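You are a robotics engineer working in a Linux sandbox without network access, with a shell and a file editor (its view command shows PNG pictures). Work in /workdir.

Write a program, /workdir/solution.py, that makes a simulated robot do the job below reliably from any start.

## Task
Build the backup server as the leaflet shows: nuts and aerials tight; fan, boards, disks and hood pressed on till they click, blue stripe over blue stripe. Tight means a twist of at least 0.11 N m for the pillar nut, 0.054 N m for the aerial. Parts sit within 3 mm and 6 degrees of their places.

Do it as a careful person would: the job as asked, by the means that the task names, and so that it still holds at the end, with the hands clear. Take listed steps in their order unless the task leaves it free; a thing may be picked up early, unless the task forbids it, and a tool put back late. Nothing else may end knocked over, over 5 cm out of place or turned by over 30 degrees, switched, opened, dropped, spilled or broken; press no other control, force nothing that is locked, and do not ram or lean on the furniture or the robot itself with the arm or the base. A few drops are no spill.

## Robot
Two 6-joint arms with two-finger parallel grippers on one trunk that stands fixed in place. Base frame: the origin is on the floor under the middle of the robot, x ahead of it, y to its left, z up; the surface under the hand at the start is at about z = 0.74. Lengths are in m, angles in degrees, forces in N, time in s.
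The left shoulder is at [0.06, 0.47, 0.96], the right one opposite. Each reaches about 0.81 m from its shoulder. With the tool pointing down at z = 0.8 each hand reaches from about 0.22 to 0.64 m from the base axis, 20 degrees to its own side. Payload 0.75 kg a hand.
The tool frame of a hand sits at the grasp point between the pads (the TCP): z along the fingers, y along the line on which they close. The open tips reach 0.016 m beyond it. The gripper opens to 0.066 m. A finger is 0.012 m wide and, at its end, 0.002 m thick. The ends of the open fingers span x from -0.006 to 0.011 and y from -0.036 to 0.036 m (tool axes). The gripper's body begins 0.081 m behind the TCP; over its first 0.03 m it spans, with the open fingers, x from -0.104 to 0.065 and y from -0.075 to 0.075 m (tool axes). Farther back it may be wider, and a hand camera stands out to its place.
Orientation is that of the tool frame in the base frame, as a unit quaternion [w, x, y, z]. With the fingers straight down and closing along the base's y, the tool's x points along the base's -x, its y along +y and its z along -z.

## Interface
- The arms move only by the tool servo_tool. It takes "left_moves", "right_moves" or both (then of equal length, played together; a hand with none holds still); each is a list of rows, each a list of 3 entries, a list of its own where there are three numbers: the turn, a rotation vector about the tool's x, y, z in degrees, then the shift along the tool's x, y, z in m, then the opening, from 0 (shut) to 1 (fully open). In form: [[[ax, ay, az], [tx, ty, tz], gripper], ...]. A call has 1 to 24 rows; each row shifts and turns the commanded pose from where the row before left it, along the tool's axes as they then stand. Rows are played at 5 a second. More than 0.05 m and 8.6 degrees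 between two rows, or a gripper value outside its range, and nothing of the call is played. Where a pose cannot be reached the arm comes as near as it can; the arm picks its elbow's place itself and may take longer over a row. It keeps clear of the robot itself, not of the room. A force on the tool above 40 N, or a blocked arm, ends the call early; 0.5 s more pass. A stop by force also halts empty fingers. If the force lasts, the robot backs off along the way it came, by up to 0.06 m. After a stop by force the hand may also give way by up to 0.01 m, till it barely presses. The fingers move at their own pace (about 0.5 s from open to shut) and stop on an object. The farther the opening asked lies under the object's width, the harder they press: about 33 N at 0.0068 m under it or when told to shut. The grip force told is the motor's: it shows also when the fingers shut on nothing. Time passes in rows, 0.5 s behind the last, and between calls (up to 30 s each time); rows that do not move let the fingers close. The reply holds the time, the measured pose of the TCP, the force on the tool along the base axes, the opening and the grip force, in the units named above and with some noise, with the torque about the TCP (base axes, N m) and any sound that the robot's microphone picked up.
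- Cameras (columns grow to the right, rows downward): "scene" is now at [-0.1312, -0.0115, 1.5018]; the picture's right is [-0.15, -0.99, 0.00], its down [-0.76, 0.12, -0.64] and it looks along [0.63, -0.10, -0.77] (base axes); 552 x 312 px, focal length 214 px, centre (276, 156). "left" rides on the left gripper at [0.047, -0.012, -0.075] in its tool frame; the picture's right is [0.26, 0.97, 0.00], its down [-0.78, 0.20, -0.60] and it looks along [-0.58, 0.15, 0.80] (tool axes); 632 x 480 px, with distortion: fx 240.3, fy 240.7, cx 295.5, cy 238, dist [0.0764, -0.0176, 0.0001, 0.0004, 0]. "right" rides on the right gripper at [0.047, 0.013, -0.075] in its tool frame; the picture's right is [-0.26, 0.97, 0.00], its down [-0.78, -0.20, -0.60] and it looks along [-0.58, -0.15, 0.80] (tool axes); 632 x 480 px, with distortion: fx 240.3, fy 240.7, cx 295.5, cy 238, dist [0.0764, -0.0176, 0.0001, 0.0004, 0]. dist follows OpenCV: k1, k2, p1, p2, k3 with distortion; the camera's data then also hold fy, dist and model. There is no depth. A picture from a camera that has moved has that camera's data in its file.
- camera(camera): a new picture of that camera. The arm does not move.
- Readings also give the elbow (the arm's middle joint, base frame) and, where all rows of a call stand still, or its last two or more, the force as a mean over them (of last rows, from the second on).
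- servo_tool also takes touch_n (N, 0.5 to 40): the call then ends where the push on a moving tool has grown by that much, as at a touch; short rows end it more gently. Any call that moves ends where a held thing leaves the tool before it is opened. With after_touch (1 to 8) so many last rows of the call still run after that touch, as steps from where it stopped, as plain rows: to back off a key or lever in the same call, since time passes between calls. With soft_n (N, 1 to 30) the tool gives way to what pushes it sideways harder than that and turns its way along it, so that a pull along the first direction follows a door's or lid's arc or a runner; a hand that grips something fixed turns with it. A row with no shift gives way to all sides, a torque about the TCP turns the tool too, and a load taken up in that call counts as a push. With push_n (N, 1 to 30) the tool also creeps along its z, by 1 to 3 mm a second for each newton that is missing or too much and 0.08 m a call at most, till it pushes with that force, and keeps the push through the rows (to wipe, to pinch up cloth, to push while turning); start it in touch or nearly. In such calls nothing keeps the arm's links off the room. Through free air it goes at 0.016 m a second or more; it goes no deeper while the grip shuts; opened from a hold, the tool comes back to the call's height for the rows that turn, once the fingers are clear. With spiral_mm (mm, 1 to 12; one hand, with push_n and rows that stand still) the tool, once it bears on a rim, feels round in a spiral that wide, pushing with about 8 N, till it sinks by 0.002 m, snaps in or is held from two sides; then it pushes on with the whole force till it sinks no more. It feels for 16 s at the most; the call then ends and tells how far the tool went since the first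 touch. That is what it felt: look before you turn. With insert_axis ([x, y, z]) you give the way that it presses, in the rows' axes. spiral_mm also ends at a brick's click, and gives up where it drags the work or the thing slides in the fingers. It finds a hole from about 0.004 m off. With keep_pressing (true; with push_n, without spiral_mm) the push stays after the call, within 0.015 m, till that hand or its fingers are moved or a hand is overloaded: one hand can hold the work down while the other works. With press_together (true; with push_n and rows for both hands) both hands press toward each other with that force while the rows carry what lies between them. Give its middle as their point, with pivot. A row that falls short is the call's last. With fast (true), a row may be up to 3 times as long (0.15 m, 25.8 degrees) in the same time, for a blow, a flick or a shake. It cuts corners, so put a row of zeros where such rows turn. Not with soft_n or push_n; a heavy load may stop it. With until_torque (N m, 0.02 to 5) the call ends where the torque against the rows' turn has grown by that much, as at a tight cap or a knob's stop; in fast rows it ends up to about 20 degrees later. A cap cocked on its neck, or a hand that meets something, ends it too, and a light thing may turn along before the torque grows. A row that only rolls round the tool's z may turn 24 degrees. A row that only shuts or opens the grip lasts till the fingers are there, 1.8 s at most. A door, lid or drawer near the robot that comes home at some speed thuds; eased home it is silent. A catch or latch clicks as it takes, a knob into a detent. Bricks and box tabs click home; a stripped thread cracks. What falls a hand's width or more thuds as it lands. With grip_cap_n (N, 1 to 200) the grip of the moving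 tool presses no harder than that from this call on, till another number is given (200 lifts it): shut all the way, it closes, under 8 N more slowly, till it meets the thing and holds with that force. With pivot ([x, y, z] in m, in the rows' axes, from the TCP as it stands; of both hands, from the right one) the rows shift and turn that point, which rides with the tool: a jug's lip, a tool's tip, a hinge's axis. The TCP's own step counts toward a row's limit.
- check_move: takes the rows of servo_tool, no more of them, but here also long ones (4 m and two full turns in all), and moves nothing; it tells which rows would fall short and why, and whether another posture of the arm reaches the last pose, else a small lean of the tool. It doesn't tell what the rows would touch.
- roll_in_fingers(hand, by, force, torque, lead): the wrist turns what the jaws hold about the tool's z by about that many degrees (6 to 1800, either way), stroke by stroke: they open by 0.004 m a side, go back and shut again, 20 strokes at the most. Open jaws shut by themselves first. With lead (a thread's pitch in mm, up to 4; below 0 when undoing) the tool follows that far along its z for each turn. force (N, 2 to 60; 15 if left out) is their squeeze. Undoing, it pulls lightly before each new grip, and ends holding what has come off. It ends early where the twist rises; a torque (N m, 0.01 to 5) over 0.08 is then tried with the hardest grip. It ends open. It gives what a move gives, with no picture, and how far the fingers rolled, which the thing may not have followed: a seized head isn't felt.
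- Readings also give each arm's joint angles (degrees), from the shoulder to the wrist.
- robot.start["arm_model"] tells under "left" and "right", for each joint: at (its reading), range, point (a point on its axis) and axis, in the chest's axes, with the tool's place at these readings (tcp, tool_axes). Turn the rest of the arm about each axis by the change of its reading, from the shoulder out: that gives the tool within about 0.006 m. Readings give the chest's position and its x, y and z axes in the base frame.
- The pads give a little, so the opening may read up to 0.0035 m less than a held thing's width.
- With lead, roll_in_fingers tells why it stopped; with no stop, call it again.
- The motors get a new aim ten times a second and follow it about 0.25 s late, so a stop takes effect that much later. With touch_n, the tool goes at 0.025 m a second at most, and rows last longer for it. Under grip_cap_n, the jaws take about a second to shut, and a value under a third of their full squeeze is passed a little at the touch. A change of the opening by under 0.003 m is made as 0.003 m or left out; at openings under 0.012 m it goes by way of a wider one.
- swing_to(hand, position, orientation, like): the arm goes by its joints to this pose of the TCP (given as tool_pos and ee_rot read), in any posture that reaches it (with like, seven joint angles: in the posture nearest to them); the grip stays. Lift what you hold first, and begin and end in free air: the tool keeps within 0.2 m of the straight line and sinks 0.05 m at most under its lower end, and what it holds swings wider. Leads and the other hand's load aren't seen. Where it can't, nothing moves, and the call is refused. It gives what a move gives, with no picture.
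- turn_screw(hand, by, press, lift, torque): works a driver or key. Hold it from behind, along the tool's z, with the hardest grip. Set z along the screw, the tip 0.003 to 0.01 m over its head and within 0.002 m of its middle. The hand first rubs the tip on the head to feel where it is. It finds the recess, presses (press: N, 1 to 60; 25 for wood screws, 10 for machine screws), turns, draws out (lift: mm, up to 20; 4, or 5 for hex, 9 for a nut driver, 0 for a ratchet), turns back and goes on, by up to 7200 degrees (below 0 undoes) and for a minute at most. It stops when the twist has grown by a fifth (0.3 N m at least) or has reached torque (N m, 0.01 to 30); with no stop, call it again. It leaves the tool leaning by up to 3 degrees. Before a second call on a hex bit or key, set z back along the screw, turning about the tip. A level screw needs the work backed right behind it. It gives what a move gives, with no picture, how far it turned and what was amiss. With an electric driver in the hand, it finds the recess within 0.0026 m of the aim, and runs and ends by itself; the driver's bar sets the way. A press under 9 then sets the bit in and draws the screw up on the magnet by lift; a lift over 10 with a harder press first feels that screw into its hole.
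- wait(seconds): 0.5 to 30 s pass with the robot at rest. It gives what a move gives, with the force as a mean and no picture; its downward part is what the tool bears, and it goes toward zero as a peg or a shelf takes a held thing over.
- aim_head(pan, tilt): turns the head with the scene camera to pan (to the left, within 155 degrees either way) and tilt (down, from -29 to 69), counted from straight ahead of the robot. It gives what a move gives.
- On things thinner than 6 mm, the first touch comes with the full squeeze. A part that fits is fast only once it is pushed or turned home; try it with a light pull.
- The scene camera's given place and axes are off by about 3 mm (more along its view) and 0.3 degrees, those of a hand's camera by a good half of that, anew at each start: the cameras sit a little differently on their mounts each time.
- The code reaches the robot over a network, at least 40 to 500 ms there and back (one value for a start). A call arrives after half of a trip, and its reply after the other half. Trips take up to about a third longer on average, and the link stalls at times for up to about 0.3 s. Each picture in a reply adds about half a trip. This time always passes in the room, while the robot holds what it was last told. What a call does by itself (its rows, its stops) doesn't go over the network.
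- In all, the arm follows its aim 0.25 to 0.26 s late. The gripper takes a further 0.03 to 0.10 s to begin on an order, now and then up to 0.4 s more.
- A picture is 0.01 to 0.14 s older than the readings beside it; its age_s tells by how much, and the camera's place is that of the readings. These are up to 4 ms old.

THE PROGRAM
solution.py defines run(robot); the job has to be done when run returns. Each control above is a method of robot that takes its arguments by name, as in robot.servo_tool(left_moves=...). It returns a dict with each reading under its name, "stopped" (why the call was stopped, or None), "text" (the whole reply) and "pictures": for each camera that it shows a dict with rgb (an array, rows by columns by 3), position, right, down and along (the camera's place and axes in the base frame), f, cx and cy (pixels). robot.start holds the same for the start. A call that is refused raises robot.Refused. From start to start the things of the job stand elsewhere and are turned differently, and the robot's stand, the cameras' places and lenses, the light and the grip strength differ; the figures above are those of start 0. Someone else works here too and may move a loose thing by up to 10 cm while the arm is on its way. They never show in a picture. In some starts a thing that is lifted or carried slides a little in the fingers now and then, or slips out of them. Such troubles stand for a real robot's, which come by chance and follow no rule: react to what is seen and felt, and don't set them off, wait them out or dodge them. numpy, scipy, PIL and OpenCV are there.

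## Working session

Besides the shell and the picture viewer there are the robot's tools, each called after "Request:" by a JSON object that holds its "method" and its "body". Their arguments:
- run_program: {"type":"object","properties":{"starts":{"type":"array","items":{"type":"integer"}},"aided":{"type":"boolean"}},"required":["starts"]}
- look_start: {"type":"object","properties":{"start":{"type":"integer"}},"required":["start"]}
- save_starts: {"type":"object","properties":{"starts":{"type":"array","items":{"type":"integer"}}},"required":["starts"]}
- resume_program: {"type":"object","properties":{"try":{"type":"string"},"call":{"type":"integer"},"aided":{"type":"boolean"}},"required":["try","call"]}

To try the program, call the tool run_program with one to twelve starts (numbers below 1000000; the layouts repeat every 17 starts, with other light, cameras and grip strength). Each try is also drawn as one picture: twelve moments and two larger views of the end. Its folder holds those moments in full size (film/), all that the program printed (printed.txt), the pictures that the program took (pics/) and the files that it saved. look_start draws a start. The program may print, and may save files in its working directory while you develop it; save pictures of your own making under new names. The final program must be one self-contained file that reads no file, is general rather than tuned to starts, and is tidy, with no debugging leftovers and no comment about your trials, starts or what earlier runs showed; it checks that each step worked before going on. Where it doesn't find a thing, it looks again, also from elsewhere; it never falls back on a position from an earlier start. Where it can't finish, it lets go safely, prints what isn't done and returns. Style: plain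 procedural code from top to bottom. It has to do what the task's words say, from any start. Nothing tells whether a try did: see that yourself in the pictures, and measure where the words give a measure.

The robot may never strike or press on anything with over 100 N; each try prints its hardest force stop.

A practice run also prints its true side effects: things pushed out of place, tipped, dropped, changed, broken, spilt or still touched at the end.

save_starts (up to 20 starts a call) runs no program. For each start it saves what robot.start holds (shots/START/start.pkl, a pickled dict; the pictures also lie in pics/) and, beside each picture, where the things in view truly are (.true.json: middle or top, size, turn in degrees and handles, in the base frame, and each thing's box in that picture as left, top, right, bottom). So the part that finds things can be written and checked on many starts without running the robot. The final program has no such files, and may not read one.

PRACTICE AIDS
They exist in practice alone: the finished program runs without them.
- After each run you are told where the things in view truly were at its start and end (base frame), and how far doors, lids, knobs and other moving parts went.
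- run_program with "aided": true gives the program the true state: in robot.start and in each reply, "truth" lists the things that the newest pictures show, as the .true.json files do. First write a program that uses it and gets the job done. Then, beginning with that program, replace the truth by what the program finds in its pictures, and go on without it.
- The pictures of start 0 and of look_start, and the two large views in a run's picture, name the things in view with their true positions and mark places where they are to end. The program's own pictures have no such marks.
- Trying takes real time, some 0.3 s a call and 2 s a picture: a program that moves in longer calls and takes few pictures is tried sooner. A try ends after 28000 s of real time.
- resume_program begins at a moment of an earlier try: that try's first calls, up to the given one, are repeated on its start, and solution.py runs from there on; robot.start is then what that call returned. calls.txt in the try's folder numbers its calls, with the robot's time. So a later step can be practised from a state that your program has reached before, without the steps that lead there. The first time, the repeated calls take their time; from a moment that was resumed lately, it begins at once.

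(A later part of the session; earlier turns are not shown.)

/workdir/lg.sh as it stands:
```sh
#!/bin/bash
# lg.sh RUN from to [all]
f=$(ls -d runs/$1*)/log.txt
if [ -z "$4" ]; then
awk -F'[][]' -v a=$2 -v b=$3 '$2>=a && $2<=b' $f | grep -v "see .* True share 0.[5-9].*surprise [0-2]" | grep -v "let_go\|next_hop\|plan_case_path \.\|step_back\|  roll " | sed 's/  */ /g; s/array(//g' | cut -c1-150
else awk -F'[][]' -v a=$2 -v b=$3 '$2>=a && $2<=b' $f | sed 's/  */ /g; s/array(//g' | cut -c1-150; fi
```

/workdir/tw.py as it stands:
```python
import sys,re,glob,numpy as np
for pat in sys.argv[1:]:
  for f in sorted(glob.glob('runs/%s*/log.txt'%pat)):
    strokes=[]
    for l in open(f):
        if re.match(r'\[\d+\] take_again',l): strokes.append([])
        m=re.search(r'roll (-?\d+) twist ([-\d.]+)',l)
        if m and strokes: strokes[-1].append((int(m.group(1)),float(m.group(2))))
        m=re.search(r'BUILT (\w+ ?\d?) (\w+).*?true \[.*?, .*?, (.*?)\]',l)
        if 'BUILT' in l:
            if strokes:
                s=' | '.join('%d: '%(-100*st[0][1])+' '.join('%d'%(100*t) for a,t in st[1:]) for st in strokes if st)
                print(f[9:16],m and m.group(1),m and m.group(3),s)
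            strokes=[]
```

```bash
cd /workdir && cat src/65_ways.py src/60_handling.py src/55_case.py
```

```text
# ---------------------------------------------------------------- bringing things to where they are needed

def hop(name, fitting, room=None):
    """Takes a part and, unless that grip serves to fit it, sets it down where a better one is to be had."""
    stance, hand, grip, target = next_hop(name, fitting, room)
    if held_by(hand) != name:
        pick(hand, name, stance, grip)
        rise(hand, 0.03)
        look(hand)
    if target is not None:
        put(hand, target)


def set_down(name):
    hop(name, fitting_costs(name), room_map([name]))


def shifts_of(neighbour, name):
    """The small shifts open to a part's neighbour: what it then costs to take the part, the hand, the grip and the place."""
    here, options = pose_of(neighbour), []
    shifts = frame(p=np.vstack([0.02 * circle(12), 0.035 * circle(12)]))
    targets = (shifts[:, None] @ here @ spin(Z, np.array([-10, 0, 10]) * DEG)).reshape(-1, 4, 4)
    targets = targets[footprint_room(neighbour, targets, room_map([neighbour])) > 6 * MM]
    for target in targets:
        costs = grip_costs(neighbour, np.array([here, target]), unblocked(neighbour)).max(0)
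        NODES[neighbour]["pose"] = target
        h, g = np.unravel_index(costs.argmin(), costs.shape)
        options.append((picking_costs(name)[1].min() + 0.2 * costs.min(), HANDS[h], GRIPS[kind_of(neighbour)][g], target))
        NODES[neighbour]["pose"] = here
    return options


def make_room(name):
    """Where the fingers hardly get at a part, shifts what hems it in."""
    options = [option + (thing,) for thing in ("peg holder", "hood", "fan", "heat sink")
               if thing in NODES and NODES[thing]["parent"] is None and not rides_on(name, thing) and thing not in SESSION["origins"]
               and shape_gaps(shape_of(thing), between(thing, name)[None, :3, 3], 0)[0] < 0.08 for option in shifts_of(thing, name)]
    cost, hand, grip, target, thing = min(options, key=lambda option: option[0], default=[np.inf] * 5)
    if cost < picking_costs(name)[1].min() - 0.5:
        pick(hand, thing, pose_of(thing), grip)
        leave(hand, target)


def askew(hand):
    """True if the held part needs a new grip: it has slid between the pads, or the fingertips would touch down before it."""
    name, grip = held_by(hand), ARMS[hand]["grip"]
    off = to_twist(inverse(grip["pads"]) @ grip["pose"] @ NODES[name]["pose"] @ grip["pads"])
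    shifts, turns = (2.5 * MM, 4 * DEG) if kind_of(name) in RODS else (6 * MM, 10 * DEG)
    loose = name in ("heat sink", "fan") and abs(off[2]) > shifts
    deep = name == "processor" and apply(between(name, hand), FINGER_BALLS[:, :3])[:, 2].min() < -1.1 * MM
    return kind_of(name) not in EDGE_ON + LARGE and (abs(off[0]) > shifts or abs(off[4]) > turns or loose or deep)


def fetch(name):
    """Takes a part in a grip that serves to fit it. Gives the hand."""
    for hand in HANDS:
        if held_by(hand) not in (None, name):
            set_down(held_by(hand))
    if picking_costs(name)[1].min() > 1.8:
        make_room(name)
    for _ in range(7):
        hop(name, fitting_costs(name))
        hand = holder_of(name)
        if hand and askew(hand):
            set_down(name)
        elif hand:
            return hand
    raise Trouble("the " + name + " does not come to hand")


def clear_way(path):
    """Moves the parts that lie in the way of the case."""
    beside, now = room_beside(path), room_beside(path[:1])
    held = [name for name in map(held_by, HANDS) if name and name != "hood" and kind_of(name) not in EDGE_ON]
    for name in held + sorted(movable_parts(), key=lambda name: kind_of(name) in RODS):
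        gap, start = (footprint_room(name, pose_of(name), room) for room in (beside, now))
        if name in held or gap < min(0.012, start - 0.002):
            hop(name, fitting_costs_at(path[-1], name), np.minimum(beside - 0.008, room_map([name])))


def bring_case(names, stay_toll=-SLIDE_TOLL):
    """Draws the case to where these parts can be fitted."""
    for _ in range(5):
        path = plan_case_path(names, stay_toll)
        if len(path) > 1:
            clear_way(path)
        while path is not None and len(path) > 1:
            path = draw_case(path)
        if path is not None:
            return
        stay_toll = -SLIDE_TOLL
    raise Trouble("the case does not come along")


# ---------------------------------------------------------------- taking and leaving

# The case is drawn with most of its weight taken off the table. The waist is soft, so its aim goes ahead.
DRAWING_HEIGHT, WAIST_LEAD = 5 * MM, 4 * DEG


def reach_for(hand, pose, pivot=np.zeros(3)):
    joints = readings_for(hand, pose, pivot)
    if joint_room(joints) < -4 * DEG:
        raise OutOfReach("a place is beyond the " + hand + " hand's reach")
    return joints


def holding(hand, pose):
    """The joint readings at which the held part has this pose."""
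    in_hand = NODES[held_by(hand)]["pose"]
    return reach_for(hand, pose @ inverse(in_hand), in_hand[:3, 3])


def close_on(hand, name, grip):
    """Shuts the fingers, and breaks off if what they meet is not as wide as this grip should be."""
    set_width(hand, 0)
    if not max(0.2 * grip["width"], grip["width"] - 4.5 * MM) < ARMS[hand]["width"] < grip["width"] + 2.5 * MM:
        set_width(hand, max(grip["opening"], ARMS[hand]["width"] + 6 * MM))
        grip["cost"] += 0.3
        SESSION["misses"].append((name, pose_of(name)[:3, 3]))
        lose(name)


def roomy_opening(name, tool, grip):
    """The opening that keeps the fingers farthest from both the thing and its neighbours."""
    if name == "case" or abs(tool[2, 1]) > 0.05:
        return grip["opening"]
    widths = np.minimum(grip["opening"] + np.arange(0, 11, 2) * MM, FULL_WIDTH)
    return max(widths, key=lambda width: min(clearance(above(tool, 2 * MM), hand_balls(width), [name], table=False), (width - grip["width"]) / 2))


def height_to_clear(name, tool, width):
    """How far the hand must be over its grip to be clear of everything, should it stray sideways."""
    heights = np.arange(15, 91, 3) * MM
    strays = frame(p=heights[:, None, None] * Z + 6 * MM * circle(6))
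    clear = clearance(strays @ tool, hand_balls(width), table=False).min(1) > 5 * MM
    return heights[clear.argmax()] if clear.any() else 0.045


def pick(hand, name, stance, grip):
    """Closes the hand on a thing."""
    offset = inverse(pose_of(name)) @ stance
    tool = offset @ grip["pose"]
    opening = roomy_opening(name, pose_of(name) @ tool, grip)
    height = height_to_clear(name, pose_of(name) @ tool, opening)
    park(other(hand))
    set_width(hand, opening)
    travel(hand, raised(hand, reach_for(hand, pose_of(name) @ tool), height + 0.025))
    loosen(root_of(name), creep(0.5, 0.3))
    look_round(look(hand, name), root_of(name))
    move(hand, [raised(hand, reach_for(hand, pose_of(name) @ tool), height)], 8 * MM)
    look(hand, name)
    goal = reach_for(hand, pose_of(name) @ tool)
    settle(hand, raised(hand, goal, height), 2.5 * MM)
    move(hand, [goal], 6 * MM, free=False)
    if norm(jacobian(hand, goal)[:3] @ (goal - ARMS[hand]["joints"])) > 7 * MM:
        raise Trouble("the fingers do not get round the " + name)
    settle(hand, goal, 0.9 * MM if kind_of(name) in RODS else 1.3 * MM)
    close_on(hand, name, grip)
    SESSION["origins"][name] = dict(NODES[name])
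    reframe(name, offset)
    attach(name, hand)
    loosen(name, spread_about(grip["pads"], (0.7, 1.5, 0.7), (2, 0.8 if stance[2, 2] > 0.99 else 2, 2)))
    insist(hand, name, inverse(grip["pose"]), spread_about(grip["pads"], (30, 0.15, 30), (0.5, 60, 0.5)))
    ARMS[hand].update(grip=grip, load=WEIGHTS.get(kind_of(name), 0.0))
    SESSION["dim"].discard(name)


def on_table(name, shifts):
    """Takes in that a thing stands flat on the table."""
    pose = pose_of(name)
    insist(None, name, flat(pose[0, 3], pose[1, 3], heading(pose)), spread((300, 300, shifts), (0.1, 0.1, 300)))


def let_go(hand, parent):
    """Opens the hand and leaves the part with this parent."""
    relax(hand)
    attach(held_by(hand), parent)
    ARMS[hand]["load"] = 0.0
    set_width(hand, ARMS[hand]["grip"]["opening"])


def back_off(hand, name):
    """Lifts the open hand clear of a part."""
    top, tips = apply(pose_of(name), balls_of(name)[:, :3])[:, 2].max(), apply(pose_of(hand), TIP)[2]
    rise(hand, max(0.04, top - tips + 0.01))


def leave(hand, target):
    """Takes the held thing straight to this place on the table and lets it go there."""
    name, goal = held_by(hand), holding(hand, above(target, 4 * MM))
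    move(hand, [goal], 6 * MM)
    settle(hand, goal, 1.5 * MM)
    glide(hand, holding(hand, above(target, -2 * MM)), 6)
    let_go(hand, None)
    loosen(name, spread(1.5, 3))
    if target[2, 2] > 0.99:
        on_table(name, 0.3)
    back_off(hand, name)
    look(hand, name)


def put(hand, target):
    travel(hand, raised(hand, holding(hand, target), 0.03))
    look_round(look(hand))
    leave(hand, target)


def square_up(hand):
    """Presses the lower edge of the held card on the table. That sets it level and tells how far it has slid."""
    name = held_by(hand)
    poses, tolls = (v.reshape(-1, *v.shape[2:]) for v in resting_places(name, room_map([name])))
    costs = grip_costs(name, poses, [grip is ARMS[hand]["grip"] for grip in GRIPS[kind_of(name)]])[:, HANDS.index(hand)].min(1)
    target = poses[(costs + tolls + norm(poses[:, :2, 3] - pose_of(name)[:2, 3])).argmin()]
    travel(hand, raised(hand, holding(hand, target), 0.025))
    for height in np.arange(15, -6, -5) * MM:
        if pose_of(name)[2, 3] - TABLE_Z < height + 8 * MM or height > 14 * MM:
            glide(hand, holding(hand, above(target, height)), 3)
    for force in (12, 20, 2):
        glide(hand, holding(hand, above(target, pose_of(name)[2, 3] - TABLE_Z)), 2, force)
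    loosen(name, spread((0.1, 0.1, 10), 0.1))
    insist(None, name, above(pose_of(name), TABLE_Z - pose_of(name)[2, 3]), spread((300, 300, 0.3), 300))


def release_case(hand):
    """Lets the case down where it is."""
    pose = pose_of("case")
    ARMS[hand]["load"] = 0.0
    glide(hand, readings_for(hand, flat(pose[0, 3], pose[1, 3], heading(pose)) @ ARMS[hand]["grip"]["pose"]), 6)
    let_go(hand, None)
    loosen("case", spread(3.0, 2.5))
    on_table("case", 0.2)
    rise(hand, 0.05)
    look(hand, "case")


def draw_case(path):
    """Draws the case along these poses, as far as one hold allows. Gives the rest of the path."""
    gain = np.arange(len(path))[:, None, None] - 8 * np.maximum.accumulate(case_grip_costs(path), 0)
    if not np.isfinite(gain[1:].max()):
        raise Trouble("the case is out of reach")
    last, h, g = np.unravel_index(gain[1:].argmax(), gain[1:].shape)
    hand, grip, ahead = HANDS[h], GRIPS["case"][g], np.zeros(6)
    pick(hand, "case", pose_of("case"), grip)
    ARMS[hand]["load"] = 5.0 if abs(grip["pads"][:2, 3]).max() < 0.05 else 3.0
    for step in list(range(3, last - 1, 5)) + [last + 1] * 2:
        goal = readings_for(hand, above(path[step], DRAWING_HEIGHT) @ grip["pose"])
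        glide(hand, goal + ahead, 8)
        loosen("case", spread_about(grip["pads"], 1.5, 2.5))
        look(hand, "case")
        ahead[0] = np.clip(ahead[0] + 0.7 * (goal - ARMS[hand]["joints"])[0], -WAIST_LEAD, WAIST_LEAD)
        if norm(path[step][:3, 3] - pose_of("case")[:3, 3]) > 0.05:
            grip["cost"] += 0.3
            release_case(hand)
            return None
    release_case(hand)
    return path[last + 1:]


# ---------------------------------------------------------------- planning where the case is worked on

# What it costs to change the grip on a part by setting it down, and to slide the case once more.
HOP_TOLLS = {"aerial": 2.5, "hood": 30, "wireless card": 30, "memory": 30, "disk": 30}
SLIDE_TOLL = 0.8


def in_case(name):
    """A part's seat in the case's frame."""
    return np.eye(4) if name == "case" else in_case(SEATS[name][0]) @ SEATS[name][1]


def reach_costs(poses, hand, tools):
    """For each pose of the case, how hard it is for a hand to reach the best of these poses over it."""
    wrists = [poses[:, :3, :3] @ apply(tool, -HAND_LENGTH * Z) + poses[:, :3, 3] for tool in tools]
    spare = 0.588 - norm(np.array(wrists) - SHOULDERS[hand]).min(0)
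    return np.where(spare > -0.017, 0.5 * np.maximum(1 - spare / 0.025, 0) ** 2 + np.maximum(-spare, 0) / 0.002, 30)


def work_costs(poses, names):
    """For each pose of the case, how hard it is to fit these parts there, going by the arms' reach."""
    total = np.zeros(len(poses))
    for name in names:
        kind = kind_of(name)
        grips, seats = GRIPS[kind], above(in_case(name), HEADROOM.get(kind, 10) * MM) @ seat_turns(name)[::2 if kind in RODS else 1]
        now, toll = picking_costs(name)[1].min(0), HOP_TOLLS.get(kind, 1.2)
        if now.min() > 1.5 and kind in RODS and pose_of(name)[2, 3] < TABLE_Z + 0.01:
            total += 5 * np.maximum(1 - footprint_room("case", poses, distance_from(covered(name, 0))) / 0.06, 0)
        now = np.minimum(now, np.minimum(toll + now.min(1, keepdims=True), toll + 1.3))
        total += np.min([now[h, i:i + 2].min() + 2 * np.sin(grips[i]["lean"] * DEG) ** 2 + reach_costs(poses, hand, seats @ grips[i]["pose"])
                         for i in range(0, len(grips), 2) if grips[i]["fits"] for h, hand in enumerate(HANDS)], axis=0)
        if kind == "aerial":
            total += np.min([reach_costs(poses, hand, seats[:1] @ grips[0]["pose"]) for hand in HANDS], axis=0)
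    return total


def movable_parts():
    """The small parts that lie loose on the table and are not hard to pick up."""
    return [name for name in SEATS if name not in LARGE and NODES[name]["parent"] is None and picking_costs(name)[1].min() < 1.5]


def blocked(case, name):
    """True if something would be in the way of fitting a part once the case stands at this pose."""
    costs = fitting_costs_at(case, name)
    return not np.isfinite((costs + picking_costs(name)[1].min(0) if kind_of(name) in EDGE_ON else costs).min())


def best_stand(poses, scores, names):
    """The number of the best pose for the case, counting the parts that could not be fitted there."""
    tried = {}
    while len(tried) < 25 and scores.min() < min(tried.values(), default=np.inf):
        best = scores.argmin()
        tried[best] = scores[best] + sum(6 * 0.8 ** i * blocked(poses[best], name) for i, name in enumerate(names))
        scores = np.where(np.abs((poses - poses[best]) * (0.1, 0.1, 0, 1)).max((1, 2)) < 0.012, np.inf, scores)
    return min(tried, key=tried.get)


def plan_case_path(names, stay_toll=-SLIDE_TOLL):
    """The poses through which to slide the case to the best place for fitting these parts."""
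    start, first, loose = pose_of("case"), (36, 28, 0), movable_parts()
    grid = np.stack(np.meshgrid(start[0, 3] + np.arange(-36, 17) * 0.008, start[1, 3] + np.arange(-28, 29) * 0.008,
                                heading(start) + np.arange(72) * 5 * DEG, indexing="ij"), -1)
    poses = frame(turn(Z, grid[..., 2]), np.concatenate([grid[..., :2], np.full_like(grid[..., 2:], TABLE_Z)], -1))
    gaps = footprint_room("case", poses, room_map(["case"] + loose + list(HANDS), 0.012))
    tolls = np.where(gaps >= np.clip(gaps[first], 0.001, 0.006), 0.03 + 0.2 * np.maximum(1 - gaps / 0.016, 0) ** 2, np.inf)
    tolls[[0, -1]] = tolls[:, [0, -1]] = np.inf
    in_way, free = np.zeros(tolls.shape), np.isfinite(tolls)
    for name in loose:
        in_way[free] += footprint_room("case", poses[free], np.where(covered(name, 0.016), 0.0, 1.0)) == 0
    tolls += 0.02 * in_way
    spent, before = np.full(tolls.shape, np.inf), None
    spent[first] = 0
    moves = [(axis, way) for axis in range(3) for way in SIDES]
    while not np.array_equal(spent, before):
        before = spent
        for axis, way in moves:
            spent = np.minimum(spent, np.roll(spent, way, axis) + tolls * (1.5 if axis == 2 else 1))
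    open_nodes = np.argwhere(np.isfinite(spent))
    index = tuple(open_nodes.T)
    scores = spent[index] + 0.7 * in_way[index] + 10 * np.minimum(tolls[index], 0.25) + work_costs(poses[index], names)
    scores += np.where(spent[index] == 0, stay_toll, max(stay_toll, 0) * (spent[index] < 0.1))
    path = [open_nodes[best_stand(poses[index], scores, names)]]
    while spent[tuple(path[0])] > 0:
        around = [(path[0] + way * np.eye(3, dtype=int)[axis]) % spent.shape for axis, way in moves]
        path.insert(0, min(around, key=lambda node: spent[tuple(node)]))
    path = grid[tuple(np.array(path).T)]
    path[:, 2] = np.unwrap(path[:, 2])
    for _ in range(6):
        path[1:-1] = (path[:-2] + 2 * path[1:-1] + path[2:]) / 4
    return np.array([flat(*node) for node in path])


def room_beside(path):
    """For each cell of the table, how far it is from the way of the case."""
    return distance_from(np.any([covered("case", 0, pose) for pose in path], axis=0))


def fitting_costs_at(case, name):
    """The costs of fitting a part once the case stands at this pose."""
    here, NODES["case"]["pose"] = NODES["case"]["pose"], case
    costs = fitting_costs(name)
    NODES["case"]["pose"] = here
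    return costs


def case_grip_costs(path):
    """The cost of each grip of each hand on the case along this path; endless where a fitted part is in the way."""
    grips = GRIPS["case"]
    free = unblocked("case") & [(grip["pads"][2, 3] > 0.1) == in_place("hood") for grip in grips]
    costs = grip_costs("case", path, free) + [np.sin(grip["lean"] * DEG) ** 2 for grip in grips]
    return costs + np.array([[np.inf if held_by(hand) else 0] for hand in HANDS])
```

```bash
cd /workdir && grep -H -i "setback\|BUILT\|built" runs/058_*/printed.txt runs/058_*/log.txt | cut -c1-220 | grep -v "BUILT" | head -60; python3 tw.py 058 | tail -50
```

```text
runs/058_start102/printed.txt:[907] The server is built.
runs/058_start103/printed.txt:[900] The server is built.
runs/058_start104/printed.txt:[870] The server is built.
runs/058_start105/printed.txt:[158] Setback with the processor: the case is not where it was
runs/058_start105/printed.txt:[1063] The server is built.
runs/058_start106/printed.txt:[877] The server is built.
runs/058_start107/printed.txt:[96] Setback with the processor: the case is not where it was
runs/058_start107/printed.txt:[1035] The server is built.
runs/058_start108/printed.txt:[94] Setback with the processor: the nut 2 is not where it was
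runs/058_start108/printed.txt:[895] The server is built.
runs/058_start90/printed.txt:[101] Setback with the processor: the case is not where it was
runs/058_start90/printed.txt:[180] Setback with the processor: the processor is not where it was
runs/058_start90/printed.txt:[1024] The server is built.
runs/058_start91/printed.txt:[931] The server is built.
runs/058_start95/printed.txt:[925] The server is built.
runs/058_start96/printed.txt:[172] Setback with the nut 1: the nut 2 is not where it was
runs/058_start96/printed.txt:[621] Setback with the hood: the hood is not where it was
runs/058_start96/printed.txt:[866] The server is built.
runs/058_start97/printed.txt:[133] Setback with the processor: the processor is off its seat
runs/058_start97/printed.txt:[449] Setback with the fan: the fan is not where it was
runs/058_start97/printed.txt:[667] Setback with the hood: the case is not where it was
runs/058_start97/printed.txt:[672] Setback with the hood: the case is not where it was
runs/058_start97/printed.txt:[961] The server is built.
runs/058_start102/log.txt:[907] PRINT The server is built.
runs/058_start103/log.txt:[900] PRINT The server is built.
runs/058_start104/log.txt:[870] PRINT The server is built.
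runs/058_start105/log.txt:[158] PRINT Setback with the processor: the case is not where it was
runs/058_start105/log.txt:[158] CHECKPOINT setback1 call 158
runs/058_start105/log.txt:[1063] PRINT The server is built.
runs/058_start106/log.txt:[877] PRINT The server is built.
runs/058_start107/log.txt:[96] PRINT Setback with the processor: the case is not where it was
runs/058_start107/log.txt:[96] CHECKPOINT setback1 call 96
runs/058_start107/log.txt:[1035] PRINT The server is built.
runs/058_start108/log.txt:[94] PRINT Setback with the processor: the nut 2 is not where it was
runs/058_start108/log.txt:[94] CHECKPOINT setback1 call 94
runs/058_start108/log.txt:[895] PRINT The server is built.
runs/058_start90/log.txt:[101] PRINT Setback with the processor: the case is not where it was
runs/058_start90/log.txt:[101] CHECKPOINT setback1 call 101
runs/058_start90/log.txt:[180] PRINT Setback with the processor: the processor is not where it was
runs/058_start90/log.txt:[180] CHECKPOINT setback2 call 180
runs/058_start90/log.txt:[1024] PRINT The server is built.
runs/058_start91/log.txt:[931] PRINT The server is built.
runs/058_start95/log.txt:[925] PRINT The server is built.
runs/058_start96/log.txt:[172] PRINT Setback with the nut 1: the nut 2 is not where it was
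runs/058_start96/log.txt:[172] CHECKPOINT setback1 call 172
runs/058_start96/log.txt:[621] PRINT Setback with the hood: the hood is not where it was
runs/058_start96/log.txt:[621] CHECKPOINT setback2 call 621
runs/058_start96/log.txt:[866] PRINT The server is built.
runs/058_start97/log.txt:[133] PRINT Setback with the processor: the processor is off its seat
runs/058_start97/log.txt:[133] CHECKPOINT setback1 call 133
runs/058_start97/log.txt:[449] PRINT Setback with the fan: the fan is not where it was
runs/058_start97/log.txt:[449] CHECKPOINT setback2 call 449
runs/058_start97/log.txt:[667] PRINT Setback with the hood: the case is not where it was
runs/058_start97/log.txt:[667] CHECKPOINT setback3 call 667
runs/058_start97/log.txt:[672] PRINT Setback with the hood: the case is not where it was
runs/058_start97/log.txt:[672] CHECKPOINT setback4 call 672
runs/058_start97/log.txt:[961] PRINT The server is built.
start10 nut 1 0.783 4: 7 7 11 6 | 4: 10 7 7 5 | 6: 6 10 11 11 | 6: 14 9 8 9 8 | 5: 9 7 8 10 | 4: 12 11 10 7 | 7: 9 22 24 26 28 22 24 25 18 17 22
start10 nut 2 0.783 2: 5 1 3 5 | 4: 3 3 7 4 | 2: 8 7 6 6 | 2: 3 2 6 5 | 6: 2 8 4 3 | 4: 7 5 4 6 | 4: 4 6 22 16 21 18 21 20 25 21 27 24
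start10 aerial 1 0.882 6: 2 9 6 8 | 4: 6 9 6 7 | 4: -1 4 20 23 22 25 18 20 18 23 25 25
start10 aerial 2 0.882 5: 5 5 0 9 | 2: 5 2 4 9 | 7: 6 4 23 21 20 24 21 20 18 19 21 26
start10 nut 1 0.783 2: 5 4 7 7 | 1: 5 8 10 9 | 6: 7 6 7 5 | 5: 8 4 4 8 | 7: 6 6 5 7 | 2: 7 7 7 6 | 0: 9 18 14 16 16 18 22 18 18 20 10
start10 nut 2 0.783 7: 4 5 5 5 | 6: 6 4 7 2 | 6: 3 6 1 2 | 5: 7 4 7 4 | 2: 5 5 7 6 | 3: 6 8 1 3 | 2: 2 17 23 19 21 22 17 15 18 19 20
start10 aerial 1 0.882 3: 6 2 5 9 | 1: 4 4 10 7 | 3: 8 5 4 10 | 2: 8 5 17 14 16 18 25 16 18 22 22 27
start10 aerial 2 0.882 9: 8 5 8 8 | 5: 5 8 10 4 | 4: 8 3 19 22 31 19 22 21 22 24 27 20
start10 nut 1 0.783 5: 4 8 9 4 | 6: 6 5 6 5 | 3: 2 3 9 7 | 2: 5 5 4 6 | 3: 10 9 11 6 | 3: 6 5 4 7 | 0: 1 8 24 20 20 19 21 20 25 26 23 24
start10 nut 2 0.783 9: 5 1 6 5 | 2: 5 1 3 5 | 2: 4 4 4 7 | 3: 6 1 4 5 | 4: 7 4 3 4 | 2: 6 2 4 5 | 7: 7 22 24 26 19 20 22 25 26 23 23
start10 aerial 1 0.882 0: 7 3 5 9 | 7: 5 3 7 7 | 4: 4 6 6 7 | 2: 7 -2 8 21 18 25 27 28 28 26 24 18 23
start10 aerial 2 0.882 -1: 4 9 6 7 | 0: 5 7 7 6 | 5: 4 3 20 24 18 25 25 25 28 23 20 20
start10 nut 1 0.783 5: 5 10 5 10 | 2: 1 11 7 2 | 1: 8 4 7 7 | 3: 12 5 5 9 6 | 3: 2 3 6 6 | -1: 5 4 10 8 | 1: 4 18 19 24 26 20 22 11 18 15 25
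start10 nut 2 0.783 5: 6 7 5 6 | 5: 4 9 5 7 | 3: 13 7 8 4 6 | 7: 6 10 7 11 | 3: 7 7 9 9 | 10: 6 7 4 6 | 3: 6 22 21 13 19 20 14 20 23 17 20
start10 aerial 1 0.882 4: 8 6 3 11 8 | 0: 7 9 8 12 | 3: 10 11 22 20 23 25 23 25 19 19 20 22
start10 aerial 2 0.882 4: 1 5 9 10 | 4: 1 9 6 8 | 8: 15 7 7 5 9 | 11: 6 11 20 13 14 25 26 18 23 21 25 25
start10 nut 1 0.783 7: 8 9 8 7 | 4: 10 7 9 6 | 8: 3 8 11 9 | 0: 8 7 7 7 | 5: 6 5 5 9 | 4: 4 4 9 5 | 2: 6 25 24 26 20 19 10 18 16 20 25
start10 nut 2 0.783 5: 6 7 3 3 | 5: 8 2 11 10 | 11: 7 6 8 8 | 7: 5 9 7 5 | 7: 1 7 8 4 | 10: 9 10 8 9 | 0: 4 11 25 23 22 24 21 17 19 17 21 20
start10 aerial 1 0.882 8: 5 12 8 3 9 | 6: 4 1 7 6 | 3: 1 7 9 4 | 2: 3 6 17 18 21 14 24 18 21 21 25 21
start10 aerial 2 0.882 3: 5 8 1 3 | -1: 9 10 3 14 10 5 | 7: 5 11 20 21 22 22 27 24 24 18 21 23
start10 nut 1 0.783 6: 5 5 4 7 | 2: 4 6 6 5 | 4: 4 4 5 6 | 6: 6 5 4 3 | 3: 9 5 7 5 | 2: 8 7 8 10 | 11: 8 6 24 18 20 19 22 17 21 24 24 22
start10 nut 2 0.783 4: 4 8 3 3 | 5: 10 6 9 6 | 11: 11 4 10 4 | 7: 5 7 2 8 | -1: 4 4 4 6 | 3: 8 5 6 6 | 4: 5 14 22 19 19 9 21 16 19 22 21
start10 aerial 1 0.882 2: 9 7 8 7 | 2: 3 5 7 12 2 | 3: 7 8 11 7 | 7: 7 3 10 19 23 26 20 20 19 23 28 28 18
start10 aerial 2 0.882 4: 6 7 5 6 | 5: 9 5 4 4 | 7: 3 3 8 4 | 2: 2 5 13 18 16 24 24 27 24 20 17 23
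start10 nut 1 0.783 2: 3 10 9 13 5 | 1: 8 8 5 9 | 5: 3 12 6 7 | 5: 4 7 3 9 | -1: 0 7 11 11 | 3: 3 7 5 9 | 0: 4 11 18 13 16 17 20 20 23 21 14 17
start10 nut 2 0.783 1: 2 1 8 8 | 3: 5 8 3 5 | 4: 4 5 6 6 | 2: 3 10 9 8 | 7: 6 8 5 -1 | 8: 10 4 8 8 | 1: 7 20 21 17 23 16 16 13 19 20 19
start10 aerial 1 0.882 0: 7 6 6 6 | 5: 6 6 4 3 | 3: 9 7 6 2 | 2: 6 5 15 14 22 17 17 18 23 23 25 20
start10 aerial 2 0.882 7: 7 8 7 8 | 3: 7 5 8 9 | 5: 6 7 8 10 | 6: 6 3 13 20 15 17 14 24 25 25 24 26
start90 nut 1 0.783 5: 4 1 8 7 | 4: 4 8 1 7 | 9: 6 5 5 4 | 5: 8 6 6 5 | 3: 6 2 3 8 | 5: 3 2 4 4 | -4: 2 7 19 20 20 20 19 18 13 12 16 18
start90 nut 2 0.783 1: 8 9 11 8 | 7: 5 7 6 8 | 3: 9 6 7 8 | 3: 5 3 6 9 | 6: 5 8 7 13 4 | 2: 3 7 8 8 | 3: 7 22 20 20 16 18 22 23 18 28 20
start90 aerial 1 0.882 5: 5 8 2 9 | 9: 7 8 7 7 | 1: 12 1 10 6 | 1: 6 2 19 22 19 18 21 23 23 26 21 23
start90 aerial 2 0.882 1: 7 7 3 6 | 4: 2 4 1 3 | 0: 6 10 6 1 6 | 4: 4 8 8 17 22 22 21 22 14 20 19 20 27
start91 nut 1 0.783 3: 8 7 11 9 | 2: 2 7 4 8 | 7: 3 3 1 7 | 4: 4 6 11 15 7 | 2: 3 6 7 6 | 5: 5 7 6 8 | 4: 5 15 12 16 17 18 21 20 21 22 24
start91 nut 2 0.783 7: 7 6 7 8 | 7: 5 7 6 3 | 5: 7 3 4 7 | 9: 10 6 7 8 | 8: 6 5 5 9 | 3: 2 4 4 6 | 3: 3 17 18 16 20 15 17 15 21 21 24
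start91 aerial 1 0.882 3: 4 6 4 12 8 | 5: 6 6 1 10 | 3: 4 6 3 8 | 3: 8 5 13 16 15 19 22 24 21 22 17 24
start91 aerial 2 0.882 6: 8 5 4 11 | 9: 7 5 10 8 | 5: 8 7 13 10 8 | 10: 7 5 12 22 24 27 23 21 20 17 23 22 27
start95 nut 1 0.783 6: 6 6 9 9 | 4: 5 3 4 7 | 3: 4 5 6 3 | 1: 1 11 2 7 | 3: 9 10 10 7 | 2: 10 6 5 11 | 3: 3 9 21 15 23 14 21 16 22 19 6 18
start95 nut 2 0.783 2: 7 6 5 3 | 5: 4 8 8 8 | 4: 7 6 10 7 | 8: 8 7 6 9 | 4: 6 11 9 9 | 5: 9 7 7 8 | 1: 8 22 18 15 17 18 22 22 22 20 27
start95 aerial 1 0.882 6: 10 7 7 6 | 6: 3 6 10 12 | 3: 6 10 24 22 27 21 20 21 20 23 25 25
start95 aerial 2 0.882 10: 6 5 9 7 | 4: 6 3 6 9 | 5: 3 8 6 4 | 8: 4 5 9 24 20 16 22 15 22 26 22 22 26
start96 nut 1 0.783 5: 7 7 10 11 | 5: 9 8 6 7 | 4: 9 9 8 13 | 4: -1 8 12 9 | 1: 10 10 6 10 | 6: 9 7 7 10 | 9: 9 12 20 18 23 25 30 23 23 20 20 24
start96 nut 2 0.783 5: 5 8 5 8 | 5: 8 5 9 6 | 5: 6 5 8 12 | 2: 11 10 6 8 | 8: 5 6 6 6 | 4: 11 10 9 7 | 5: 8 17 14 23 26 22 28 28 28 19 24
start96 aerial 1 0.882 7: 6 8 5 6 | 3: 8 6 12 7 6 | 2: 13 7 6 28 26 24 24 23 21 27 30 26 23
start96 aerial 2 0.882 5: 10 5 2 3 | 8: 3 6 5 6 | 4: 7 7 20 21 24 23 25 23 26 27 26 22
start97 nut 1 0.783 4: 6 9 4 7 | 6: 8 7 6 6 | 6: 5 10 8 5 | 2: 6 7 4 5 | 7: 4 4 10 7 | 8: 3 9 9 6 | 5: 6 15 20 19 18 19 28 17 21 17 16
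start97 nut 2 0.783 3: 4 6 6 6 | 3: 2 6 11 5 | 5: 0 5 5 3 | 8: 9 6 6 8 | 0: 5 3 7 8 | 8: 9 3 6 6 | 5: 5 10 18 19 22 22 22 17 17 20 23 21
start97 aerial 1 0.882 1: 6 4 5 9 | 7: 5 4 9 4 | 2: 4 4 6 12 6 | 4: 3 2 13 16 16 18 17 17 16 21 22 19
start97 aerial 2 0.882 8: 7 3 6 10 | 4: 3 5 9 6 | 6: 4 4 4 8 | 5: 2 7 20 16 15 18 23 23 28 19 21 11
```

```bash
cd /workdir && ./lg.sh 058_start107 75 110; echo ------; ./lg.sh 058_start105 135 170
```

```text
[76] draw_case done 34s ([-133.2, -103.9, 0. , 0. , 0. , 66.1]), 'true [0.569, -0.021, 0.757] yaw -66.0 tilt 0 est-true [ 3. -1. 0.]')
[76] draw_case .
[76] pick right case [572 -22 740 -66 0] lean 40 w 10 at [-79. 0. 16.]
[92] pick done 14s ('F [2. 0.5 6.9] T [-0.11 0.12 -0.04] w 9.4 sq 33', [2.4, 0. , 0.8, 0. , 0.4, 0. ]))
[94] carrying [565.1 -26.3 739.8 -55.5 0. -0.1] [ 3.1 0.4 0.5 2.2 -0. 2.8] load 3.0 F [ 7.1 9. -5.7] T [-0.05 0.16 -0.43] w 9.4 sq 33 true [0.562, -0.
[95] <servo_tool> stopped in row 8 (right hand): the held thing left the tool; the commanded pose is now the measured one ['stopped in row 8 (right ha
[96] lose case
[96] PRINT Setback with the processor: the case is not where it was
[96] CHECKPOINT setback1 call 96
------
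[135] draw_case done 40s ([-162. , 98.2, -0.1, -0. , -0. , 66.7]), 'true [0.535, 0.062, 0.757] yaw 21.0 tilt 0 est-true [-1. 1. 0.]')
[135] draw_case .
[135] pick left case [534 63 740 22 0] lean -24 w 16 at [45. 0. 22.]
[144] pick done 8s ('F [ 5.3 -3.2 -0.6] T [-0.22 0.05 0.07] w 16.0 sq 33', [ 0.6, -0. , -0.4, -0. , -0. , -0. ]))
[146] see case True share 0.39 n 628 surprise 0.3 [ 0.3 0.2 0.2 -0.2 -0.3 -0.3]
[146] carrying [524.1 64.1 740.6 34.3 0.2 0.1] [ 0.5 0.1 -0.8 -0.2 -0.2 0.4] load 5.0 F [11.5 -6.3 -6.6] T [ 0.2 -0.14 -0.08] w 16.0 sq 33 true [0.525
[148] see case True share 0.42 n 635 surprise 0.1 [ 0. 0. -0. -0.3 0.1 -0.1]
[148] carrying [513.7 64.4 740.7 52.4 0. 0.1] [ 0.6 0.2 -0.8 -0.1 -0.5 0.4] load 5.0 F [ 9.1 -6.6 -6.3] T [ 0.31 -0.1 -0.03] w 16.0 sq 33 true [0.515,
[150] see case True share 0.46 n 635 surprise 0.1 [-0.1 0.2 -0.1 0.2 0.1 -0.1]
[150] carrying [513. 72.7 741. 71. -0.1 -0. ] [ 0.6 0.2 -0.7 0.1 -0.3 0.4] load 5.0 F [ 7.9 -6.7 -6.6] T [ 0.35 -0.03 -0.02] w 16.0 sq 33 true [0.515,
[152] see case True share 0.46 n 627 surprise 0.1 [ 0. -0. -0.1 0.2 -0.1 0.1]
[152] carrying [503.4 83.3 741.4 82.8 0.3 0.3] [ 0.6 0.1 -0.6 -0.1 -0.1 0.4] load 5.0 F [ 5.4 -5.5 -6.9] T [ 0.23 -0.05 -0.06] w 16.0 sq 33 true [0.50
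[154] see case True share 0.42 n 627 surprise 0.1 [ 0. -0.1 0. -0.1 -0.1 0.1]
[154] carrying [466.8 88. 741.5 83.7 0.3 0.4] [ 0.6 0.1 -0.7 -0.2 -0.2 0.3] load 5.0 F [ 5.9 -6.1 -11.8] T [ 0.36 0.02 -0.03] w 16.0 sq 33 true [0.468
[156] see case True share 0.42 n 624 surprise 0.0 [-0. -0. -0. 0. -0. 0.1]
[156] carrying [430.9 90.9 741.7 83.7 0.4 0.1] [ 0.6 0.1 -0.7 -0.3 -0.2 0.3] load 5.0 F [ 5.4 -5.6 -9.9] T [ 0.41 -0.02 0.01] w 16.0 sq 32 true [0.432
[158] see case False share 0.13 n 757 surprise 3.3 [ 3.4 0.2 -6.4 -1.6 -8. -1.1]
[158] see case False share 0.12 n 732 surprise 2.3 [ 5.7 5.7 -2. -1. -1.9 -1.5]
[158] see case False share 0.17 n 730 surprise 1.7 [10.1 8.8 -1.3 0.9 -1. 0.3]
[158] lose case
[158] PRINT Setback with the processor: the case is not where it was
[158] CHECKPOINT setback1 call 158
```

```bash
cd /workdir && cat src/45_looking.py
```

```text
# ---------------------------------------------------------------- looking

def take_view(hand):
    view = make_view(listen(SESSION["robot"].camera(camera=hand))["pictures"][hand])
    view.update(hand=hand, width=ARMS[hand]["width"], joints=joints_for(hand, view["told"] @ inverse(MOUNTS[hand])))
    ARMS[hand]["joints"] = view["joints"]
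    stand_at(hand, view["joints"])
    return view


def recall(view):
    """Puts the hand, in thought, where it was when it took this view."""
    stand_at(view["hand"], view["joints"])
    return view


def back_to_now():
    for hand in HANDS:
        stand_at(hand, ARMS[hand]["joints"])


def fingers_of(hand, width):
    return [(FINGERS[side], pose_of(hand) @ shift(y=side * width / 2)) for side in SIDES]


def bodies_before(hand, but=None):
    """All known things, the gap before the table, and the other hand if it is at work, with their poses."""
    worker = other(hand)
    return ([(shape_of(name), pose_of(name)) for name in THINGS if name in NODES and name != but]
            + [(FLOOR, shift(SESSION.get("near", 0.18), 0, TABLE_Z))]
            + (fingers_of(worker, ARMS[worker]["width"]) + [(HAND_BODY, pose_of(worker))] if held_by(worker) else []))


def bodies_in(view, but=None):
    """The hand's own fingers and all that is before them, with their poses in the camera's frame."""
    eye = inverse(pose_of(view["hand"] + " camera"))
    return [(shape, eye @ pose) for shape, pose in fingers_of(view["hand"], view["width"]) + bodies_before(view["hand"], but)]


def take_in(view, name, fit, floor):
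    """Lets the filter learn from a fit, but never more than `floor` allows."""
    soften = np.linalg.inv(np.eye(6) + fit["told"] @ floor)
    learn(view["hand"] + " camera", name, soften @ fit["told"], soften @ (fit["told"] + fit["trust"]) @ fit["twist"])


def finger_edges(view, pose):
    """Points on those outlines of the two fingers that stand dark against what lies behind them."""
    tip, heel = np.array([8.54, 0.05, 16.66]), np.array([-1.85, 0.05, 16.66])
    lines = ((tip, heel, np.linspace(0.25, 0.75, 5)), (heel, np.array([-23.14, 5.72, -45]), np.linspace(0.04, 0.85, 30)),
             (tip, np.array([19.95, 30.21, -45]), np.linspace(0.04, 0.45, 30)))
    points = np.vstack([a + np.outer(shares, b - a) for a, b, shares in lines]) * MM + Y * view["width"] / 2
    steps = np.vstack([np.tile(unit(b - a), (len(shares), 1)) for a, b, shares in lines]) * MM
    points, steps, inside = (np.vstack([v * (1, side, 1) for side in SIDES]) for v in (points, steps, 0 * points + points.mean(0)))
    edges = dict(points=points, steps=steps, signed=np.ones(len(points), bool))
    pixels, normals = edge_pixels(view, edges, pose)
    outward = np.sign(((pixels - project(view, apply(pose, inside))) * normals).sum(1))
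    return dict(edges, change=np.outer(outward, (150.0, 150, 150)))


def look_at_fingers(view):
    """The empty fingers tell how the camera sits on its mount."""
    hand = view["hand"]
    pose, doubt = between(hand + " camera", hand), doubt_between(hand + " camera", hand)
    edges, trust = finger_edges(view, pose), np.linalg.inv(doubt)
    twist, told, share = settle_twist(view, edges, pose, likely_twists(view, edges, pose, doubt, 1)[0], trust, 3)
    if share > 0.5:
        take_in(view, hand, dict(twist=twist, told=told, trust=trust), spread(0.3, 0.3))


def calibrate(views):
    """Looks at each hand's fingers before the brightest background that its views offer."""
    for hand in HANDS:
        own = [view for view in views if view["hand"] == hand]
        merged = dict(own[-1], image=np.max([view["image"] for view in own], axis=0))
        merged.pop("slopes", None)
        look_at_fingers(recall(merged))


def fit_thing(view, name, extra=0):
    camera = view["hand"] + " camera"
    doubt = doubt_between(camera, name) + spread(0.05, 0.05) + extra
    shaded = name == "case" and holder_of("hood") and norm(between("case", "hood")[:2, 3]) < 0.05
    shape = SHAPES["shaded case"] if shaded else shape_of(name)
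    return fit_shape(view, shape, between(camera, name), doubt, bodies_in(view, name), pose_of(camera)[2, :3])


def notice(view, name, shifted=np.zeros((6, 6)), mover=None):
    """Looks for a thing where it should be, or within the doubt `shifted` by which it or `mover` may have gone.

    True if it is there, False if not, None if this view cannot tell.
    """
    fit = fit_thing(view, name, shifted)
    if fit is None:
        return None
    if fit["share"] < (0.42 if shifted.any() else 0.22 if root_of(name) in SESSION["dim"] else 0.33) or fit["surprise"] > 6:
        return False
    shape = shape_of(name)
    loosen(mover or name, shifted)
    take_in(view, name, fit, spread_about(frame(p=fit["edges"]["points"].mean(0)), 0.12, 0.012 / norm(shape["high"] - shape["low"])))
    return True


def face_of(name):
    """What shows of a thing: of the closed case, that is the hood."""
    return "hood" if name == "case" and in_place("hood") else name


def creep(shifts, turns):
    """The doubt that comes of a thing sliding on the table."""
    return spread((shifts, shifts, 0.1), (0.1, 0.1, turns))


def slip(hand, shifts, turns):
    """The doubt that comes of the held part sliding between the pads."""
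    return spread_about(ARMS[hand]["grip"]["pads"], (shifts, 0.03, shifts), (0.1, turns, 0.1))


def shown(view, name):
    """How large a thing stands in a view, counting only what is not hidden."""
    eye, shape = inverse(pose_of(recall(view)["hand"] + " camera")), shape_of(name)
    probes = np.array([(x, y, 0.8) for x in np.linspace(0, 1, 4) for y in np.linspace(0, 1, 4)])
    points = apply(eye @ pose_of(name), shape["low"] + (shape["high"] - shape["low"]) * probes)
    clear = in_picture(view, project(view, points)) & (points[:, 2] > 0.02)
    others = bodies_in(view, name)[:len(FINGERS) if name in HOLDERS else None]
    clear &= cast(points / points[:, 2:], others, eye[:3, 2])[0] > points[:, 2]
    return clear.mean() ** 2 * max(-unit(points.mean(0)) @ eye[:3, 2], 0) / norm(points.mean(0))


def make_sure(view, name):
    """Learns from a view where a thing is, and what it rides on. Breaks off if they are gone."""
    root = root_of(name)
    seen = [notice(view, face_of(root))]
    if seen == [False]:
        seen = [any(notice(view, face_of(root), creep(*far), root) for far in ((3, 2), (8, 4)))]
    if face_of(name) != face_of(root) and (seen != [False] or kind_of(name) not in EDGE_ON):
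        seen.append(notice(view, face_of(name)))
    if False in seen and True not in seen:
        lose(root)


def look(hand, *names):
    """Takes a picture and learns from it where the held part and these things are."""
    view, held = take_view(hand), held_by(hand)
    if held is None:
        look_at_fingers(view)
    elif kind_of(held) not in EDGE_ON:
        loosen(held, slip(hand, 0.25, 0.25))
        if notice(view, held) is False:
            notice(view, held, slip(hand, 4, 9))
    for name in names:
        make_sure(view, name)
    return view


def look_round(view, but=None):
    """Checks that the other things in plain view are still in their places."""
    for name in THINGS:
        if name in NODES and NODES[name]["parent"] is None and name not in SESSION["dim"] | {but}:
            if shown(view, face_of(name)) > 3:
                make_sure(view, name)
```

```bash
cd /workdir && ./lg.sh 058_start97 95 165; echo ------; ./lg.sh 058_start97 655 700
```

```text
[96] carrying [455.1 136.6 740.9 0.3 0.2 0.4] [-0.2 0.2 0.7 -0.5 -0.1 0.1] load 5.0 F [ 10.3 -7.7 -10.6] T [-0.02 -0.19 -0.08] w 16.0 sq 33 true [0.46
[98] carrying [454. 135.4 741.1 25. 0.4 0.3] [-0.2 0.1 0.6 -0.5 -0.2 0.1] load 5.0 F [ 8.8 -6.7 -9.9] T [ 0.11 -0.24 -0.08] w 16.0 sq 33 true [0.459, 
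[100] carrying [454.6 135.4 741. 40.2 0.4 0.1] [-0.2 0.2 0.6 -0.4 -0.4 0.1] load 5.0 F [ 6.2 -4.8 -10.4] T [ 0.09 -0.28 -0.05] w 16.0 sq 33 true [0.46
[102] carrying [456.9 136.3 744.3 40.4 0.5 0. ] [-0.2 0.2 0.6 -0.4 -0.4 0.1] load 5.0 F [ -1.5 0.3 -10.1] T [ 0.18 -0.34 0.04] w 16.0 sq 33 true [0.46
[107] draw_case done 40s ([-1.9, -2.1, -0. , 0. , 0. , -0.5]), 'true [0.461, 0.135, 0.757] yaw 40.0 tilt 0 est-true [-5. 2. 0.]')
[107] pick left processor [301 35 761 -86 0] lean 0 w 38 at [0. 0. 2.]
[116] pick done 9s ('F [-2.3 5. 2. ] T [-0.06 -0.03 -0.07] w 36.5 sq 33', [-0.1, -0. , 0.5, 0. , -0. , 0. ]))
[118] held processor [-0.6 0.1 0.6 0.1 -0.1 0.2] true [0.307, 0.034, 0.793] yaw -86.0 tilt 1 est-true [-6. 1. -0.]
[118] line_up left [-33 0 17 0 0] 0.006500000000000001 False
[122] held processor [-0.3 0.2 0.1 0.4 -0.6 0.2] true [0.434, 0.114, 0.795] yaw 41.0 tilt 1 est-true [-5. 2. -1.]
[124] held processor [-0.2 0.2 -0.1 0.5 -0.6 0.2] true [0.437, 0.114, 0.771] yaw 41.0 tilt 1 est-true [-5. 2. -1.]
[127] line_up done 11s [-0.2 0.2 -0.1 0.5 -0.6 0.2]
[128] push to 0.0 2N -> [-0.2 0.2 0.9] [0. 0.1 0.1] F [-3.1 3. 6.9] T [ 0.07 0.17 -0.01] w 36.5 sq 33
[129] push to 0.0 5N -> [-0.3 -0.2 0.7] [-0.2 -0. -0.1] F [ 2.8 -1.9 12.7] T [0.14 0.18 0.08] w 36.5 sq 33
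[133] PRINT Setback with the processor: the processor is off its seat
[133] CHECKPOINT setback1 call 133
[133] plan_case_path done 12s 
[133] pick left processor [429 118 757 41 4] lean 0 w 38 at [0. 0. 2.]
[141] pick done 7s ('F [-4.3 3.5 1.4] T [-0.04 -0.08 0.03] w 36.5 sq 33', [-0.6, -0. , -0.1, -0. , -0.1, 0. ]))
[143] held processor [-1.4 -0.1 -0.1 -0.2 -0.5 0.9] true [0.435, 0.116, 0.79] yaw 40.0 tilt 5 est-true [-6. 2. 0.]
[143] line_up left [-33 0 17 0 0] 0.006500000000000001 False
[146] held processor [-1.5 -0. -0.1 -0.1 -0.5 1.1] true [0.436, 0.115, 0.797] yaw 40.0 tilt 1 est-true [-5. 2. -1.]
[148] held processor [-1.5 -0.1 -0.2 -0.1 -0.5 1.2] true [0.436, 0.115, 0.77] yaw 41.0 tilt 2 est-true [-5. 2. -1.]
[149] line_up done 5s [-1.5 -0.1 -0.2 -0.1 -0.5 1.2]
[150] push to 0.0 2N -> [ 0. -0.6 -1. ] [-0.1 0.1 0.1] F [ 1.6 -0.6 4.2] T [-0.01 0.09 -0.06] w 36.5 sq 34
[151] push to 0.0 5N -> [ 0.1 -1.1 -1.1] [-0.1 -0.1 -0.2] F [-1.2 2.5 9.6] T [ 0.01 0.22 -0.09] w 36.5 sq 33
[155] BUILT processor True calls 124 real 195 true [0.437, 0.114, 0.76] yaw 40.0 tilt 0 est-true [-6. 1. -0.]
[155] CHECKPOINT done processor call 155
[155] pick left heat sink [ 261 197 740 -176 0] lean 0 w 46 at [ 0. 0. 14.]
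[159] see nut 1 True share 0.49 n 63 surprise 1.7 [ 0.6 -0.5 0.6 0.1 -0.1 -0. ]
[163] pick done 7s ('F [-1.7 1.1 3.9] T [-0.04 0.07 -0.04] w 45.2 sq 33', [-0.9, -0. , -0.4, 0. , -0.2, 0. ]))
[165] held heat sink [-0.9 0. -0.2 0. -0.4 0. ] true [0.267, 0.198, 0.781] yaw -176.0 tilt 0 est-true [-6. 1. 0.]
[165] line_up left [-33 0 22 180 0] 0.014 False
------
[663] pick done 11s ('F [-2.6 3.3 4.4] T [-0.24 0.14 -0.11] w 2.7 sq 33', [ 0.5, 0. , -0.3, -0. , -0.1, -0. ]))
[665] carrying [433.3 156.5 740. 25.5 0.2 0.4] [-0.2 0.2 0.3 -0.9 -0.1 1.5] load 3.0 F [-4.1 9.2 -2.5] T [-0.25 0.09 -0.46] w 3.0 sq 33 true [0.44, 0.
[667] see case False share 0.06 n 330 surprise 1.7 [ 2.1 -2.1 -1.5 -0.9 0.8 -2.5]
[667] see case False share 0.08 n 415 surprise 3.4 [ 8.6 -1.1 2.3 0.6 -2.7 -9.6]
[667] see case False share 0.32 n 363 surprise 3.6 [ 18.7 -2.1 2.5 1. -3. -13.5]
[667] lose case
[667] PRINT Setback with the hood: the case is not where it was
[667] CHECKPOINT setback3 call 667
[672] see case False share 0.31 n 497 surprise 3.3 [ 5.7 1. -0.1 0.1 -0.1 -11.5]
[672] see case False share 0.42 n 553 surprise 3.4 [ 14.5 -0.6 0. 0. -0. -11.6]
[672] see case False share 0.41 n 558 surprise 2.5 [ 14.5 -0.7 -0. 0. -0. -11.6]
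[672] lose case
[672] PRINT Setback with the hood: the case is not where it was
[672] CHECKPOINT setback4 call 672
[700] find_large case .
[700] find_large done 0s (None, [426., 156., 740.]), np.float64(1.0), 'true [0.432, 0.155, 0.757] yaw 28.0 tilt 0 est-true [-6. 1. 0.]')
[700] pick right hood [470 -69 740 6 0] lean -8 w 14 at [ 0. 0. 96.]
```

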